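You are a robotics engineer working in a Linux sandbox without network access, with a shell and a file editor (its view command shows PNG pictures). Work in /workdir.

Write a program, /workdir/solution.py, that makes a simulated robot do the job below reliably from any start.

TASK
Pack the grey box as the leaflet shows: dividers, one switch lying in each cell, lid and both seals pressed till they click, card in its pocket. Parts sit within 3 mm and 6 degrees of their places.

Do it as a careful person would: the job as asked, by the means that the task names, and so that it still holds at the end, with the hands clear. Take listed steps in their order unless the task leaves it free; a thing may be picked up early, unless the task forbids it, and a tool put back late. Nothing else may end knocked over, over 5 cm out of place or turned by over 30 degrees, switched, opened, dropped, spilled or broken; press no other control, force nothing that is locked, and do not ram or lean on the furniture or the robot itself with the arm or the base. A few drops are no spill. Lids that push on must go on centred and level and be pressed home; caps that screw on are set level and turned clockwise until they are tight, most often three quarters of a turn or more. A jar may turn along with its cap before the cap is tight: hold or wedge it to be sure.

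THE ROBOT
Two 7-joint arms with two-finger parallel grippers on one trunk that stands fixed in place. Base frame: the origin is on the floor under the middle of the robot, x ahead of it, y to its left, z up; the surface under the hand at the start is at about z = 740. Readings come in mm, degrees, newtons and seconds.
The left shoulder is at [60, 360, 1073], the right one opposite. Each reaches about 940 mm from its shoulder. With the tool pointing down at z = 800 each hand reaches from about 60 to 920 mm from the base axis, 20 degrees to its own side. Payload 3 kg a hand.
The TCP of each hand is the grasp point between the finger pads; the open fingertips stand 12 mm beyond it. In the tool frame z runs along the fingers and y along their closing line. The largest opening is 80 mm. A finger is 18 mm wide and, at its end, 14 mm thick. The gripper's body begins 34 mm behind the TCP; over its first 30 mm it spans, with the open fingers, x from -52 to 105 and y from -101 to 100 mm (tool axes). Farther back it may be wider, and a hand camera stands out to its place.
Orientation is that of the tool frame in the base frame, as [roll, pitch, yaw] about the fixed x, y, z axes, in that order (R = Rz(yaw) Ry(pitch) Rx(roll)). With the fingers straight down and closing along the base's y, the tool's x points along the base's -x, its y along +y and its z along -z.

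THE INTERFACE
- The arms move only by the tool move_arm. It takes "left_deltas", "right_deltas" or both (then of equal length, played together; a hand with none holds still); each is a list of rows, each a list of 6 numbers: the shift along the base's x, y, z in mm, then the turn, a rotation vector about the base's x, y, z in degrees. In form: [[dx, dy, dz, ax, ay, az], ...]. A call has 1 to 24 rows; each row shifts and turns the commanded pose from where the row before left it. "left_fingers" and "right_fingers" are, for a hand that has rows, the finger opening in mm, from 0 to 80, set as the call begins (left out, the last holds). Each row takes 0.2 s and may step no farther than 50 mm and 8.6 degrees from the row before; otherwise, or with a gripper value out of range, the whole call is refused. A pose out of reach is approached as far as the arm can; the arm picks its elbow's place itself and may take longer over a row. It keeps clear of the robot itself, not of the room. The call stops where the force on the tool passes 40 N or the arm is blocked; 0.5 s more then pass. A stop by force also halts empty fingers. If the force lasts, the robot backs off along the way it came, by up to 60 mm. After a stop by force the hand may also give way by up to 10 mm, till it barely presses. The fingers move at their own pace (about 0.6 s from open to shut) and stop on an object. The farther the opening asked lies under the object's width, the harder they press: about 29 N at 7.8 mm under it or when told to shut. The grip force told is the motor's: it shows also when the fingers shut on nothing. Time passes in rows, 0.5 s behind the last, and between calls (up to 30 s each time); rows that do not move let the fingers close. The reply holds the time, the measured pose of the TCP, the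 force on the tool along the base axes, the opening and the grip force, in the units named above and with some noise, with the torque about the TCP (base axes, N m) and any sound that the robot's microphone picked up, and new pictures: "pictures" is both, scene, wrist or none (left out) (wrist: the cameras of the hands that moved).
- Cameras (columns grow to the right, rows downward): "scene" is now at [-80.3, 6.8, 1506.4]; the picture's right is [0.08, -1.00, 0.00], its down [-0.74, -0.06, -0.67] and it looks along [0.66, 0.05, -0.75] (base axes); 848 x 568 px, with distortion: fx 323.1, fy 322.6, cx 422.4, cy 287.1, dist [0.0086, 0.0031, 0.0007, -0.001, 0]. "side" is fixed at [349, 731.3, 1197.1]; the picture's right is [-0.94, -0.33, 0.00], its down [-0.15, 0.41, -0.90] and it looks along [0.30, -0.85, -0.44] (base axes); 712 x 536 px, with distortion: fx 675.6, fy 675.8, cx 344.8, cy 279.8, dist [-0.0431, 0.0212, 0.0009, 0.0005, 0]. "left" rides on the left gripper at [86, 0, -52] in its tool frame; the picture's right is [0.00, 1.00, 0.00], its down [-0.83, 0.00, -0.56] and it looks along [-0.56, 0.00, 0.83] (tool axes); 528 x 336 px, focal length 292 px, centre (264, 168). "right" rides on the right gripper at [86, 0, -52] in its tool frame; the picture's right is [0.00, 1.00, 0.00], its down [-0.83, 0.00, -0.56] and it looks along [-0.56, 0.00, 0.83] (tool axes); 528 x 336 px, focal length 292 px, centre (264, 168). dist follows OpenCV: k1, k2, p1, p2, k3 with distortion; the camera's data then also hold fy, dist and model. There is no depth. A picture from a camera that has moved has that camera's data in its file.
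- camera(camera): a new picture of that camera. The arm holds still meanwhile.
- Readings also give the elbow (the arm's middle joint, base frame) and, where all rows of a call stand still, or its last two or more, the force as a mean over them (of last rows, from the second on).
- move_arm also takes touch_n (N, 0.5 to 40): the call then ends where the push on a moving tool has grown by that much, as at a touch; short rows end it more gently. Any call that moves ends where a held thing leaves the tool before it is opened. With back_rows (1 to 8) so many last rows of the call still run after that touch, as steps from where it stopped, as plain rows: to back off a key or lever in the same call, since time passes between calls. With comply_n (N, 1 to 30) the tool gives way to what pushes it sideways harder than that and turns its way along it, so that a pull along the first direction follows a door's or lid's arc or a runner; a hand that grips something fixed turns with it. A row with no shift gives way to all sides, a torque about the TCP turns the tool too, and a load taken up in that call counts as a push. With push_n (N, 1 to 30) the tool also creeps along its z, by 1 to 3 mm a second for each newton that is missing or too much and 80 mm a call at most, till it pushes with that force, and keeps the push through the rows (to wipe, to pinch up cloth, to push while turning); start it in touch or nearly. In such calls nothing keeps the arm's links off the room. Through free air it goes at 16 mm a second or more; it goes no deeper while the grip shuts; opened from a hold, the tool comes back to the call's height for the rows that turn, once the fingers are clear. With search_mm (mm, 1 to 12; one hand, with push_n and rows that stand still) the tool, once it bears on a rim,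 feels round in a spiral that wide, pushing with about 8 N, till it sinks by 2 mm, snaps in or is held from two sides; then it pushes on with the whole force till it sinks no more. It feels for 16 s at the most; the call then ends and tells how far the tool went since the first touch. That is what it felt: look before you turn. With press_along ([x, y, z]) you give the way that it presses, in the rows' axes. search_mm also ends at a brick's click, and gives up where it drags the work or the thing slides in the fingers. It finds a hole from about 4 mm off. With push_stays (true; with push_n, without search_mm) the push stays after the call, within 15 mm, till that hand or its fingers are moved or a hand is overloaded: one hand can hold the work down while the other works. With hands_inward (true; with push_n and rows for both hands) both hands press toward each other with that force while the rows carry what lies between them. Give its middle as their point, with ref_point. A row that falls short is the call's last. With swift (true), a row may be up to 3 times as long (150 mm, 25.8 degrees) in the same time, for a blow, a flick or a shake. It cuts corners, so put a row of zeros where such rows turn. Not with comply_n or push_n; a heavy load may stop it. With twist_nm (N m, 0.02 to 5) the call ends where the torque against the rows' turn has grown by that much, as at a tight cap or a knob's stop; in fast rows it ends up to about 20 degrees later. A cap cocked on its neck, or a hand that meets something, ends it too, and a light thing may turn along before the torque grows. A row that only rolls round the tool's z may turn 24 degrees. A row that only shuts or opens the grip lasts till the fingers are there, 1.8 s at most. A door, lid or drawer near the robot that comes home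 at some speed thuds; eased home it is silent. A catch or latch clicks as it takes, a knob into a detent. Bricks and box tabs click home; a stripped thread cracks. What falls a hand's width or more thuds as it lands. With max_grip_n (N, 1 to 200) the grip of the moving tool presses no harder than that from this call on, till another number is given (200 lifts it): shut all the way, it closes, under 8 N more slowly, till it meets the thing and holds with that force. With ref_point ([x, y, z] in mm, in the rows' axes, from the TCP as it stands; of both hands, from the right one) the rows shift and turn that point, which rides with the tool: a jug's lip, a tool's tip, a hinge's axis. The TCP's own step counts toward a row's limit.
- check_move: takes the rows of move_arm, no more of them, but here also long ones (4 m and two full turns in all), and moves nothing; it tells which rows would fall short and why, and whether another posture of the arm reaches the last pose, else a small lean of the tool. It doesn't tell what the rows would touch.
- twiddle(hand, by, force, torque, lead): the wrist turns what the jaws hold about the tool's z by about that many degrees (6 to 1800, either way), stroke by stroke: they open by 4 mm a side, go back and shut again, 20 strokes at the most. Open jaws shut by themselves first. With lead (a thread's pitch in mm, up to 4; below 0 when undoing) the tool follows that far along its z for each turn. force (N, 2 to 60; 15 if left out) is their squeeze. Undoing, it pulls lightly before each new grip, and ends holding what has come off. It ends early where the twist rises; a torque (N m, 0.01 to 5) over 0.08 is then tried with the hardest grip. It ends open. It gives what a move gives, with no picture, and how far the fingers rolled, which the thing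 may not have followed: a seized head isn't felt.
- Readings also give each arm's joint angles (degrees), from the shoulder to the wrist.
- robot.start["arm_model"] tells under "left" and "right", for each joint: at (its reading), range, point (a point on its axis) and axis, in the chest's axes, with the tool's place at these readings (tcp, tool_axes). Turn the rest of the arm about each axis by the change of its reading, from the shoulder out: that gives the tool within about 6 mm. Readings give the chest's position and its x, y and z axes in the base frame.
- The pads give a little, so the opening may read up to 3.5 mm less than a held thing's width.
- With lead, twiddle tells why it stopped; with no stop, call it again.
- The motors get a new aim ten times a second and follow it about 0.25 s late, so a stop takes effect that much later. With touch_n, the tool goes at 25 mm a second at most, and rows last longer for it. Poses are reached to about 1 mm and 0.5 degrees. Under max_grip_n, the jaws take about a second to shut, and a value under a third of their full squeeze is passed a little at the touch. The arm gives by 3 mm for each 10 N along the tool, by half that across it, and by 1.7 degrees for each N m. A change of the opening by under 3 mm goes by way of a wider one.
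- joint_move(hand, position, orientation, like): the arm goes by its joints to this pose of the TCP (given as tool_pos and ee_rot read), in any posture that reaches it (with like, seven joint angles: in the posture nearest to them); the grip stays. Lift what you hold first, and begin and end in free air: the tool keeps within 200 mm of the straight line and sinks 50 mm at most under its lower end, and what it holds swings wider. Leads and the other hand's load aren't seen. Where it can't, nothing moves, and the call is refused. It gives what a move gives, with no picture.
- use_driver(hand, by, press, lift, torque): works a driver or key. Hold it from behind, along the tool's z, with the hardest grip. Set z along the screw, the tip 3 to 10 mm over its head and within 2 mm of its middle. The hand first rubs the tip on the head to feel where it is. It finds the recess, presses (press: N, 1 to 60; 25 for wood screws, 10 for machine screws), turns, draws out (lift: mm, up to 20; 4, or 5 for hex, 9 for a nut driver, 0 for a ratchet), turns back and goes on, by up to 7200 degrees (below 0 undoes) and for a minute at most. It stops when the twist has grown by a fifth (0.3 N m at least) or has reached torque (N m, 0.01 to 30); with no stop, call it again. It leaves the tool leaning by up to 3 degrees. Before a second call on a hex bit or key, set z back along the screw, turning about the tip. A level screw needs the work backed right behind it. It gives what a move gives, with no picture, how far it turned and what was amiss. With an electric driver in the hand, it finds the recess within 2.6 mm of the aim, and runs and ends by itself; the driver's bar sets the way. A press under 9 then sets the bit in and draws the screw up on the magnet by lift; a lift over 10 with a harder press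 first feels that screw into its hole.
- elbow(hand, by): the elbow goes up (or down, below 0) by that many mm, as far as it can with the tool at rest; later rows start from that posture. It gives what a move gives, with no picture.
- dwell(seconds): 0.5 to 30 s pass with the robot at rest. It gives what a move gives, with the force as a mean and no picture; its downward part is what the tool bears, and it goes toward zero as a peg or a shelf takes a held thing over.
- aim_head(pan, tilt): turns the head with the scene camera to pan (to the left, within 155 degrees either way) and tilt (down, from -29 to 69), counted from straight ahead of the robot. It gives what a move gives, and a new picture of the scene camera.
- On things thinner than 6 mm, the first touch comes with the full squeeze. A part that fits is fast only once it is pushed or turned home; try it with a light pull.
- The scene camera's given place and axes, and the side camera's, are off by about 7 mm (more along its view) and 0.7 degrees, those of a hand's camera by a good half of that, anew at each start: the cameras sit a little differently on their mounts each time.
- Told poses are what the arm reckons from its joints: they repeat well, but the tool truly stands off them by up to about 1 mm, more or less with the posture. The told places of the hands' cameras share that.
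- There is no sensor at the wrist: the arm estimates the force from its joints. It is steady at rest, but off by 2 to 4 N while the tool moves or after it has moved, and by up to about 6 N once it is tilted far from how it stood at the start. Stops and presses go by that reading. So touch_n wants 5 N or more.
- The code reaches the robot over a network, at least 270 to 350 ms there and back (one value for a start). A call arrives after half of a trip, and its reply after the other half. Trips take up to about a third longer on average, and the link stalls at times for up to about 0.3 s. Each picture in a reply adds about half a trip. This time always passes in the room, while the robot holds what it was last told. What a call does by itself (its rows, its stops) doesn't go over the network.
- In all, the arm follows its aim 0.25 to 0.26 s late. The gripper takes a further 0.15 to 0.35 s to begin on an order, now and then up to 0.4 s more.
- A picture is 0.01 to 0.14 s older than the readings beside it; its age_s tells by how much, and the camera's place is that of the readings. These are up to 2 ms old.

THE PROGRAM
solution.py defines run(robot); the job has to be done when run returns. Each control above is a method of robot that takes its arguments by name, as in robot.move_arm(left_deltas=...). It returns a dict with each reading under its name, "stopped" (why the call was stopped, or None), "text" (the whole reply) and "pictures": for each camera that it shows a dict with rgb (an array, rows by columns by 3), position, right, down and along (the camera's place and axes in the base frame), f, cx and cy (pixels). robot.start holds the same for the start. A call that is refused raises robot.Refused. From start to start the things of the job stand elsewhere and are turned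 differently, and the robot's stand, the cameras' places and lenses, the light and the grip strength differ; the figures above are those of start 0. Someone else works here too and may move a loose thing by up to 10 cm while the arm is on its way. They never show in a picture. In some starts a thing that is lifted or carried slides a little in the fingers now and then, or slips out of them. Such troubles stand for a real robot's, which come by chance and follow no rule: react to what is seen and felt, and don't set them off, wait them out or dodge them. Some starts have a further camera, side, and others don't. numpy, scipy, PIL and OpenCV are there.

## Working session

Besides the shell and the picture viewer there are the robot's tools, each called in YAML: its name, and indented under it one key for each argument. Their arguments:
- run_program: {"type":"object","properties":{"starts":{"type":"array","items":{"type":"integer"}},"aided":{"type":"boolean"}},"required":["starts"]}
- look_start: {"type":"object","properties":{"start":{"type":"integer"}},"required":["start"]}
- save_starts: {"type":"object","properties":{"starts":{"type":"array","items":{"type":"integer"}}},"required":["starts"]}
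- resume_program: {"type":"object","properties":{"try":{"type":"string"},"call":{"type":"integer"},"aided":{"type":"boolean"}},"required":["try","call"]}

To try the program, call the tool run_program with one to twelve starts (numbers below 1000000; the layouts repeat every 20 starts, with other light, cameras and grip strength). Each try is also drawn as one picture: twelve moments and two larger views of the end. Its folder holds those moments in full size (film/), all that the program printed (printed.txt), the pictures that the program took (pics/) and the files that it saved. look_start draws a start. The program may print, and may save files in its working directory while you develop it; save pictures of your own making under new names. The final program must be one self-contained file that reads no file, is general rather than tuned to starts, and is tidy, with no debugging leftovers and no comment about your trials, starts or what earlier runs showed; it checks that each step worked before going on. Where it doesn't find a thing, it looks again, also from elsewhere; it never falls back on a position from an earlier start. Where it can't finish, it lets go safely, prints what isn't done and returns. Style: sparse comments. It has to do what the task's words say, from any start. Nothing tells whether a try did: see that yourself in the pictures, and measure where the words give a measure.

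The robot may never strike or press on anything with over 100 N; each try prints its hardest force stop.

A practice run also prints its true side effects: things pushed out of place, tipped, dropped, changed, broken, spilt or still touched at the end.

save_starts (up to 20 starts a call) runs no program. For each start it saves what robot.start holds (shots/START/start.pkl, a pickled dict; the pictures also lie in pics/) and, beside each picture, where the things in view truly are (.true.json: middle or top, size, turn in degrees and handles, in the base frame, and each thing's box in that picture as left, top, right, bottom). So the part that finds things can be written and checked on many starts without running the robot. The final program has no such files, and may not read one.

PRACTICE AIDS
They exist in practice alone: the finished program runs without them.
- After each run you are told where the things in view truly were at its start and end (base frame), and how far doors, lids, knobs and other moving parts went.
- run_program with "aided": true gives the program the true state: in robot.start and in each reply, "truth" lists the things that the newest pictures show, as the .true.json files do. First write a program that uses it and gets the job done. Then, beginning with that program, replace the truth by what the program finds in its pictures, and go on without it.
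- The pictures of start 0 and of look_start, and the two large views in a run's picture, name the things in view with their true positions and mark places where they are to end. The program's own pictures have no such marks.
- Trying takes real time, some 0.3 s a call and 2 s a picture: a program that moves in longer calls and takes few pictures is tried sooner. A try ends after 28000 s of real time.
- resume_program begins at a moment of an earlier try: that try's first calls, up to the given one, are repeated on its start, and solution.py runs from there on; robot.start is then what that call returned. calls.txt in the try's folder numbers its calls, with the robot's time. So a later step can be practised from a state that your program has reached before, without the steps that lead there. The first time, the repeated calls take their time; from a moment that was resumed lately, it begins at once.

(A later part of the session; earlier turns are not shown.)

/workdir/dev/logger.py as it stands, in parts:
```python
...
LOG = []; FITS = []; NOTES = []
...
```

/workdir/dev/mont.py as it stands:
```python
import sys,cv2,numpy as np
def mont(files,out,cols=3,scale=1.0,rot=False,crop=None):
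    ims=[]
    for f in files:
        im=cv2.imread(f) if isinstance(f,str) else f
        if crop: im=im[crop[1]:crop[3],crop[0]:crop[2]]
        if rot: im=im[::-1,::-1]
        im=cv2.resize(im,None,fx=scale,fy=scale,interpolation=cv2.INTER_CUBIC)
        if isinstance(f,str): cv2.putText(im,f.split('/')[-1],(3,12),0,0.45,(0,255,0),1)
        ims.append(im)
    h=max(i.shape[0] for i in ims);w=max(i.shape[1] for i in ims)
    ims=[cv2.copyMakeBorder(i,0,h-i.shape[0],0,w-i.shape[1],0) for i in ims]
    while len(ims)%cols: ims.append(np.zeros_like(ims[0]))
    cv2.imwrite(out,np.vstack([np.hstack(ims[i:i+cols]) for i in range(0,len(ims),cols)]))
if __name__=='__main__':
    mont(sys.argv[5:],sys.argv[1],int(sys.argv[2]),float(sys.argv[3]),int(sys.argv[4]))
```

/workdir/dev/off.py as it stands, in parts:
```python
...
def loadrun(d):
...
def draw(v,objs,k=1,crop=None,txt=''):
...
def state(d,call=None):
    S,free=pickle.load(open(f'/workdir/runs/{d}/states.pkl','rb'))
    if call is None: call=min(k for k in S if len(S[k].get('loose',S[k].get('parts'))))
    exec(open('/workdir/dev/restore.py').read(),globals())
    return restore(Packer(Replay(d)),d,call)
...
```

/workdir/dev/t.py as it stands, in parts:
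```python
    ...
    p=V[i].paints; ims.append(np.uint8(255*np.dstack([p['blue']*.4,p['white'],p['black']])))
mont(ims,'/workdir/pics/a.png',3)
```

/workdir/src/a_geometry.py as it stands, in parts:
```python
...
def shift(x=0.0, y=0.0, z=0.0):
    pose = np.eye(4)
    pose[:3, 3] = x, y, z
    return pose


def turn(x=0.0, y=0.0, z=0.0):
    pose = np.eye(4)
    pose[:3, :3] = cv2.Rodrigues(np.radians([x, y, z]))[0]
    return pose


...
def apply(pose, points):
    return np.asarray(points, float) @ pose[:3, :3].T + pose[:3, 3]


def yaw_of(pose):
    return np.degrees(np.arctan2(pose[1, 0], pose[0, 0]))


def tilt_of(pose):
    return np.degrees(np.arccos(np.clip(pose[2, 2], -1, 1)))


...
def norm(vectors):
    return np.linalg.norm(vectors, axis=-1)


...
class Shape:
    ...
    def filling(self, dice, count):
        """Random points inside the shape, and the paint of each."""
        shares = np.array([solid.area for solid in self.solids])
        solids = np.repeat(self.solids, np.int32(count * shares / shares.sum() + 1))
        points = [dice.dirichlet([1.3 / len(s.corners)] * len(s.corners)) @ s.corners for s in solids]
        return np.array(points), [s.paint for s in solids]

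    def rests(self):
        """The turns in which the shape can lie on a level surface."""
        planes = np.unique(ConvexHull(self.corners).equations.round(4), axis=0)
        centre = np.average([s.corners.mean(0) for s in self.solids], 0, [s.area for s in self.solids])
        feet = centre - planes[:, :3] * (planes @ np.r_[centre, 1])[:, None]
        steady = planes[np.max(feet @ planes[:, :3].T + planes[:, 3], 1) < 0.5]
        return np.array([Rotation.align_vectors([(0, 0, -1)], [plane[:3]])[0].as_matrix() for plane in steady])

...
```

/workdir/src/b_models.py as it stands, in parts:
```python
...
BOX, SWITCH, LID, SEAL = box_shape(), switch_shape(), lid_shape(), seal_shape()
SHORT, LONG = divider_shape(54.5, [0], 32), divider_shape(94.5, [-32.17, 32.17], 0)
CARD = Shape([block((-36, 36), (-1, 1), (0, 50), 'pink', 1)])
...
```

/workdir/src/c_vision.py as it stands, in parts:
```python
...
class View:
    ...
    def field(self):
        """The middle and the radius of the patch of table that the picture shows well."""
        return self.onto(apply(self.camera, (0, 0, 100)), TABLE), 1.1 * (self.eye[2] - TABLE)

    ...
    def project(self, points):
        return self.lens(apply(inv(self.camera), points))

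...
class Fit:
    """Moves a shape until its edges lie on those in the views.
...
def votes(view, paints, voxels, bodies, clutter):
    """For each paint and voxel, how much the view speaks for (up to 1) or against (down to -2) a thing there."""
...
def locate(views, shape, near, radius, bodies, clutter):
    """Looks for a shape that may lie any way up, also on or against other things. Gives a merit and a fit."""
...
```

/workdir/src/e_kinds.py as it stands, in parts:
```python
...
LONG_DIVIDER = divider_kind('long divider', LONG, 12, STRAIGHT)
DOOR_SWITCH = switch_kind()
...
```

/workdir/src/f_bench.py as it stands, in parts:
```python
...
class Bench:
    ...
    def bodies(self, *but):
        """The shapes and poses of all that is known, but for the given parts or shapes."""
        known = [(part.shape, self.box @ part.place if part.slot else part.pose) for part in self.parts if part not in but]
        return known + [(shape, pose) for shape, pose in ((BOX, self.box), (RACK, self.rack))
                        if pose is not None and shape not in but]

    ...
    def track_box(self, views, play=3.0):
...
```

```bash
cd /workdir/dev && cat > loc.py <<'E'
# loc.py run:call:KIND ...  re-runs locate on the three views that end at call
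from off import *
import off
ims=[]
for a in sys.argv[1:]:
    d,c,K=a.split(':'); c=int(c); kind=globals()[K]; LOG,FITS,arms,V,idx=loadrun(d); P=state(d,c-1); b=P.bench
    calls=[i for i in idx if i<=c][-3:]; views=[V[i] for i in calls]
    for v in views: v.arm.mount=[x for x in P.arms if x.side==v.arm.side][0].mount
    place=np.mean([v.field[0][:2] for v in views],0)
    n=off.note; off.note=lambda *a,**k:None
    if norm(place-b.box[:2,3])<130: b.track_box(views)
    off.note=n
    t=time.time(); m,f=locate(views,kind.shape,place,110+kind.shape.radius,b.bodies(),b.cluttered)
    T=[t_ for t_ in LOG[c][2].get('truth',[]) if kind.name in t_['name'].replace('switch cover','')]
    if f:
        mid=apply(f.pose,kind.shape.middle); tr=min(T,key=lambda x:norm(mid-x['centre']),default=None)
        print(a,round(time.time()-t,1),'s',mid.round(),round(tilt_of(f.pose)),round(yaw_of(f.pose)),tr and (tr['centre'],tr['tilt'],tr['yaw']))
        for v in views:
            u=np.int32(np.clip(v.project(mid),(80,60),(448,276))); ims.append(draw(v,[(kind.shape,f.pose)],2,(u[0]-80,u[1]-60,u[0]+80,u[1]+60)))
if ims: mont(ims,'/workdir/pics/a.png',3 if len(ims)<7 else 6)
E
python3 loc.py 026_start16:378:PUSH_SEAL 026_start16:408:PUSH_SEAL 026_start16:475:PUSH_SEAL 031_start11:191:DOOR_SWITCH 031_start17:130:LONG_DIVIDER 031_start13:559:KANBAN 031_start13:360:DOOR_SWITCH 031_start9:305:DOOR_SWITCH 031_start13:162:DOOR_SWITCH; python3 -c "
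from off import *
for s in (SWITCH,SEAL,LONG,LID,CARD): print(len(s.rests()), sorted(set(np.degrees(np.arccos(s.rests()[:,2,2].clip(-1,1))).round().tolist())))
print(SWITCH.rests()[:,2].round(2))"
```

```text
locate [(1.16, 0.89, 157), (1.16, 0.89, 155), (1.16, 0.89, 157), (1.15, 0.88, 157)]
026_start16:378:PUSH_SEAL 3.3 s [ 590. -177.  746.] 92 47 ([590.0, -177.0, 747.0], 90, -132.0)
locate [(1.26, 0.89, 177), (1.25, 0.89, 176), (1.23, 0.85, 178), (1.1, 0.73, 160)]
026_start16:408:PUSH_SEAL 3.3 s [ 590. -178.  747.] 90 48 ([590.0, -177.0, 747.0], 90, -132.0)
locate [(1.28, 0.9, 178), (1.28, 0.9, 178), (1.27, 0.9, 178), (1.27, 0.89, 178)]
026_start16:475:PUSH_SEAL 3.2 s [ 590. -178.  747.] 91 47 ([590.0, -177.0, 747.0], 90, -132.0)
locate [(0.66, 0.47, 268), (0.61, 0.41, 286), (0.58, 0.46, 341), (0.58, 0.39, 201)]
031_start11:191:DOOR_SWITCH 4.4 s [545. 143. 756.] 177 21 ([530.0, 120.0, 755.0], 0, -90.0)
locate [(0.93, 0.83, 1332), (0.93, 0.83, 1332), (0.91, 0.8, 1427), (0.9, 0.79, 1379)]
031_start17:130:LONG_DIVIDER 7.4 s [ 480. -245.  756.] 1 0 ([498.0, -245.0, 756.0], 0, 180.0)
locate [(1.42, 0.98, 1116), (1.42, 0.98, 1116), (1.42, 0.98, 1116), (1.42, 0.98, 1116)]
031_start13:559:KANBAN 6.3 s [ 602. -174.  741.] 90 5 ([602.0, -174.0, 741.0], 90, -175.0)
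locate [(0.49, 0.33, 322), (0.48, 0.31, 477), (0.46, 0.31, 445), (0.45, 0.29, 411)]
031_start13:360:DOOR_SWITCH 4.9 s [677.   2. 762.] 76 -78 ([679.0, -10.0, 755.0], 0, -82.0)
locate [(0.68, 0.48, 365), (0.67, 0.47, 312), (0.62, 0.43, 254), (0.61, 0.42, 282)]
031_start9:305:DOOR_SWITCH 4.5 s [691.  40. 768.] 65 166 ([687.0, 19.0, 755.0], 0, -90.0)
locate [(1.16, 0.9, 538), (1.15, 0.9, 538), (1.12, 0.9, 538), (1.07, 0.9, 538)]
031_start13:162:DOOR_SWITCH 5.2 s [735. 220. 752.] 1 67 ([736.0, 221.0, 751.0], 0, 66.0)
29 [0.0, 1.0, 10.0, 11.0, 67.0, 68.0, 70.0, 71.0, 73.0, 75.0, 83.0, 90.0, 97.0, 105.0, 107.0, 109.0, 110.0, 112.0, 113.0, 169.0, 170.0, 179.0, 180.0]
42 [0.0, 67.0, 90.0, 180.0]
6 [0.0, 90.0, 180.0]
10 [0.0, 90.0, 164.0, 180.0]
6 [0.0, 90.0, 180.0]
[[ 1.    0.    0.  ]
 [ 0.98 -0.2   0.  ]
 [ 0.92  0.    0.38]
 [ 0.92  0.   -0.38]
 [ 0.92 -0.12  0.38]
 [ 0.92 -0.12 -0.38]
 [ 0.87  0.48 -0.  ]
 [ 0.85  0.53  0.  ]
 [ 0.81  0.47  0.34]
 [ 0.81  0.47 -0.34]
 [ 0.79  0.53  0.33]
 [ 0.79  0.53 -0.33]
 [ 0.    0.    1.  ]
 [-0.    0.   -1.  ]
 [-0.   -0.18  0.98]
 [-0.   -0.18 -0.98]
 [-0.02 -0.18  0.98]
 [-0.02 -0.18 -0.98]
 [-0.02  0.    1.  ]
 [-0.02  0.   -1.  ]
 [-0.29  0.91  0.29]
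 [-0.29  0.91 -0.29]
 [-0.31  0.94  0.13]
 [-0.31  0.94 -0.13]
 [-0.32  0.95  0.  ]
 [-0.48 -0.88  0.  ]
 [-0.64 -0.77  0.  ]
 [-0.64 -0.72  0.27]
 [-0.64 -0.72 -0.27]]
```

```bash
cd /workdir/dev && cat > t.py <<'E'
from off import *
import off
off.note=lambda *a,**k:None
ims=[]
for d,c,K,T in (('031_start11',191,DOOR_SWITCH,shift(530,120,744)@turn(z=-90)),('031_start13',360,DOOR_SWITCH,shift(679,-10,744)@turn(z=-82)),('031_start17',130,LONG_DIVIDER,shift(498,-245,740))):
    LOG,FITS,arms,V,idx=loadrun(d); P=state(d,c-1); b=P.bench
    views=[V[i] for i in [i for i in idx if i<=c][-3:]]
    for v in views: v.arm.mount=[x for x in P.arms if x.side==v.arm.side][0].mount
    if K is DOOR_SWITCH: b.track_box(views)
    f=Fit(views,K.shape,T,(2,2,1,1,1,3),b.bodies()); print(d,f.support,f.count)
    pts,paints=K.shape.filling(np.random.default_rng(0),120); names,layer=np.unique(paints,return_inverse=True)
    for v in views:
        w=votes(v,names,apply(f.pose,pts)[:,None,None],b.bodies(),b.cluttered)[layer,np.arange(len(pts)),0,0]
        print('  ',[(n,w[layer==k].mean().round(2),np.histogram(w[layer==k],[-2.1,-.5,-.11,-.09,-.001,.001,.5,1.1])[0]) for k,n in enumerate(names)])
        u=np.int32(np.clip(v.project(apply(T,K.shape.middle)),(80,60),(448,276))); sl=np.s_[u[1]-60:u[1]+60,u[0]-80:u[0]+80]
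        if K is not DOOR_SWITCH: sl=np.s_[:,40:488]
        p=v.paints; ims+=[cv2.resize(x[sl],(260,195)) for x in (v.rgb[:,:,::-1],np.uint8(255*np.dstack([p['blue']*.4,p['white'],p['black']])))]
mont(ims,'/workdir/pics/a.png',6)
E
python3 t.py
```

```text
031_start11 0.8464813588880055 345
   [(np.str_('black'), np.float64(0.7), array([ 4,  1,  7,  0,  1,  1, 56])), (np.str_('white'), np.float64(-0.18), array([18, 10,  0,  0,  0,  2, 24]))]
   [(np.str_('black'), np.float64(-0.32), array([31,  2,  3,  1,  0,  3, 30])), (np.str_('white'), np.float64(0.03), array([15,  5,  5,  0,  0,  4, 25]))]
   [(np.str_('black'), np.float64(-0.88), array([44,  9,  1,  0,  0,  5, 11])), (np.str_('white'), np.float64(0.46), array([ 7,  0, 10,  1,  0,  1, 35]))]
031_start13 0.6922906652280025 362
   [(np.str_('black'), np.float64(-0.92), array([43,  0, 10,  0,  0,  1, 16])), (np.str_('white'), np.float64(-0.1), array([16,  5,  9,  0,  0,  4, 20]))]
   [(np.str_('black'), np.float64(0.77), array([ 2,  0, 10,  0,  0,  1, 57])), (np.str_('white'), np.float64(0.02), array([16, 12,  0,  1,  0,  0, 25]))]
   [(np.str_('black'), np.float64(0.23), array([17,  4,  0,  0,  0,  6, 43])), (np.str_('white'), np.float64(-0.11), array([21,  4,  0,  0,  0,  4, 25]))]
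031_start17 0.9982259094532681 1345
   [(np.str_('pale'), np.float64(0.92), array([  0,   0,   4,   1,   0,   4, 112]))]
   [(np.str_('pale'), np.float64(-0.23), array([38, 25,  0,  8,  1, 36, 13]))]
   [(np.str_('pale'), np.float64(0.03), array([19, 28,  2, 11,  4, 30, 27]))]
```

```bash
cd /workdir && cat build.sh && wc -l src/* && ls dev
```

```text
#!/bin/bash
# usage: build.sh [extra files...]   (no args: final, without dev lines and logger)
cd /workdir
if [ $# = 0 ]; then cat src/*.py | grep -v '# dev$' > solution.py; else cat src/*.py "$@" > solution.py; fi
python3 -c "import ast;ast.parse(open('solution.py').read())"; wc -l solution.py
  189 src/a_geometry.py
   90 src/b_models.py
  344 src/c_vision.py
  144 src/d_arm.py
  118 src/e_kinds.py
  281 src/f_bench.py
  124 src/g_plan.py
  273 src/h_task.py
 1563 total
base0.py
base1.py
cam.py
col.py
ed.py
fitbox.py
geo.py
k1.py
kick.py
layouts.py
lidlog.py
loc.py
logger.py
m2.py
m3.py
m4.py
mont.py
n.sh
off.py
restore.py
resume.py
score.py
show.py
src_023
src_031
surveys.py
t.py
t1.py
t15.py
t2.py
t3.py
t4.py
tr.py
x1.py
x2.py
x3.py
x4.py
x_survey.py
zoom.py
```

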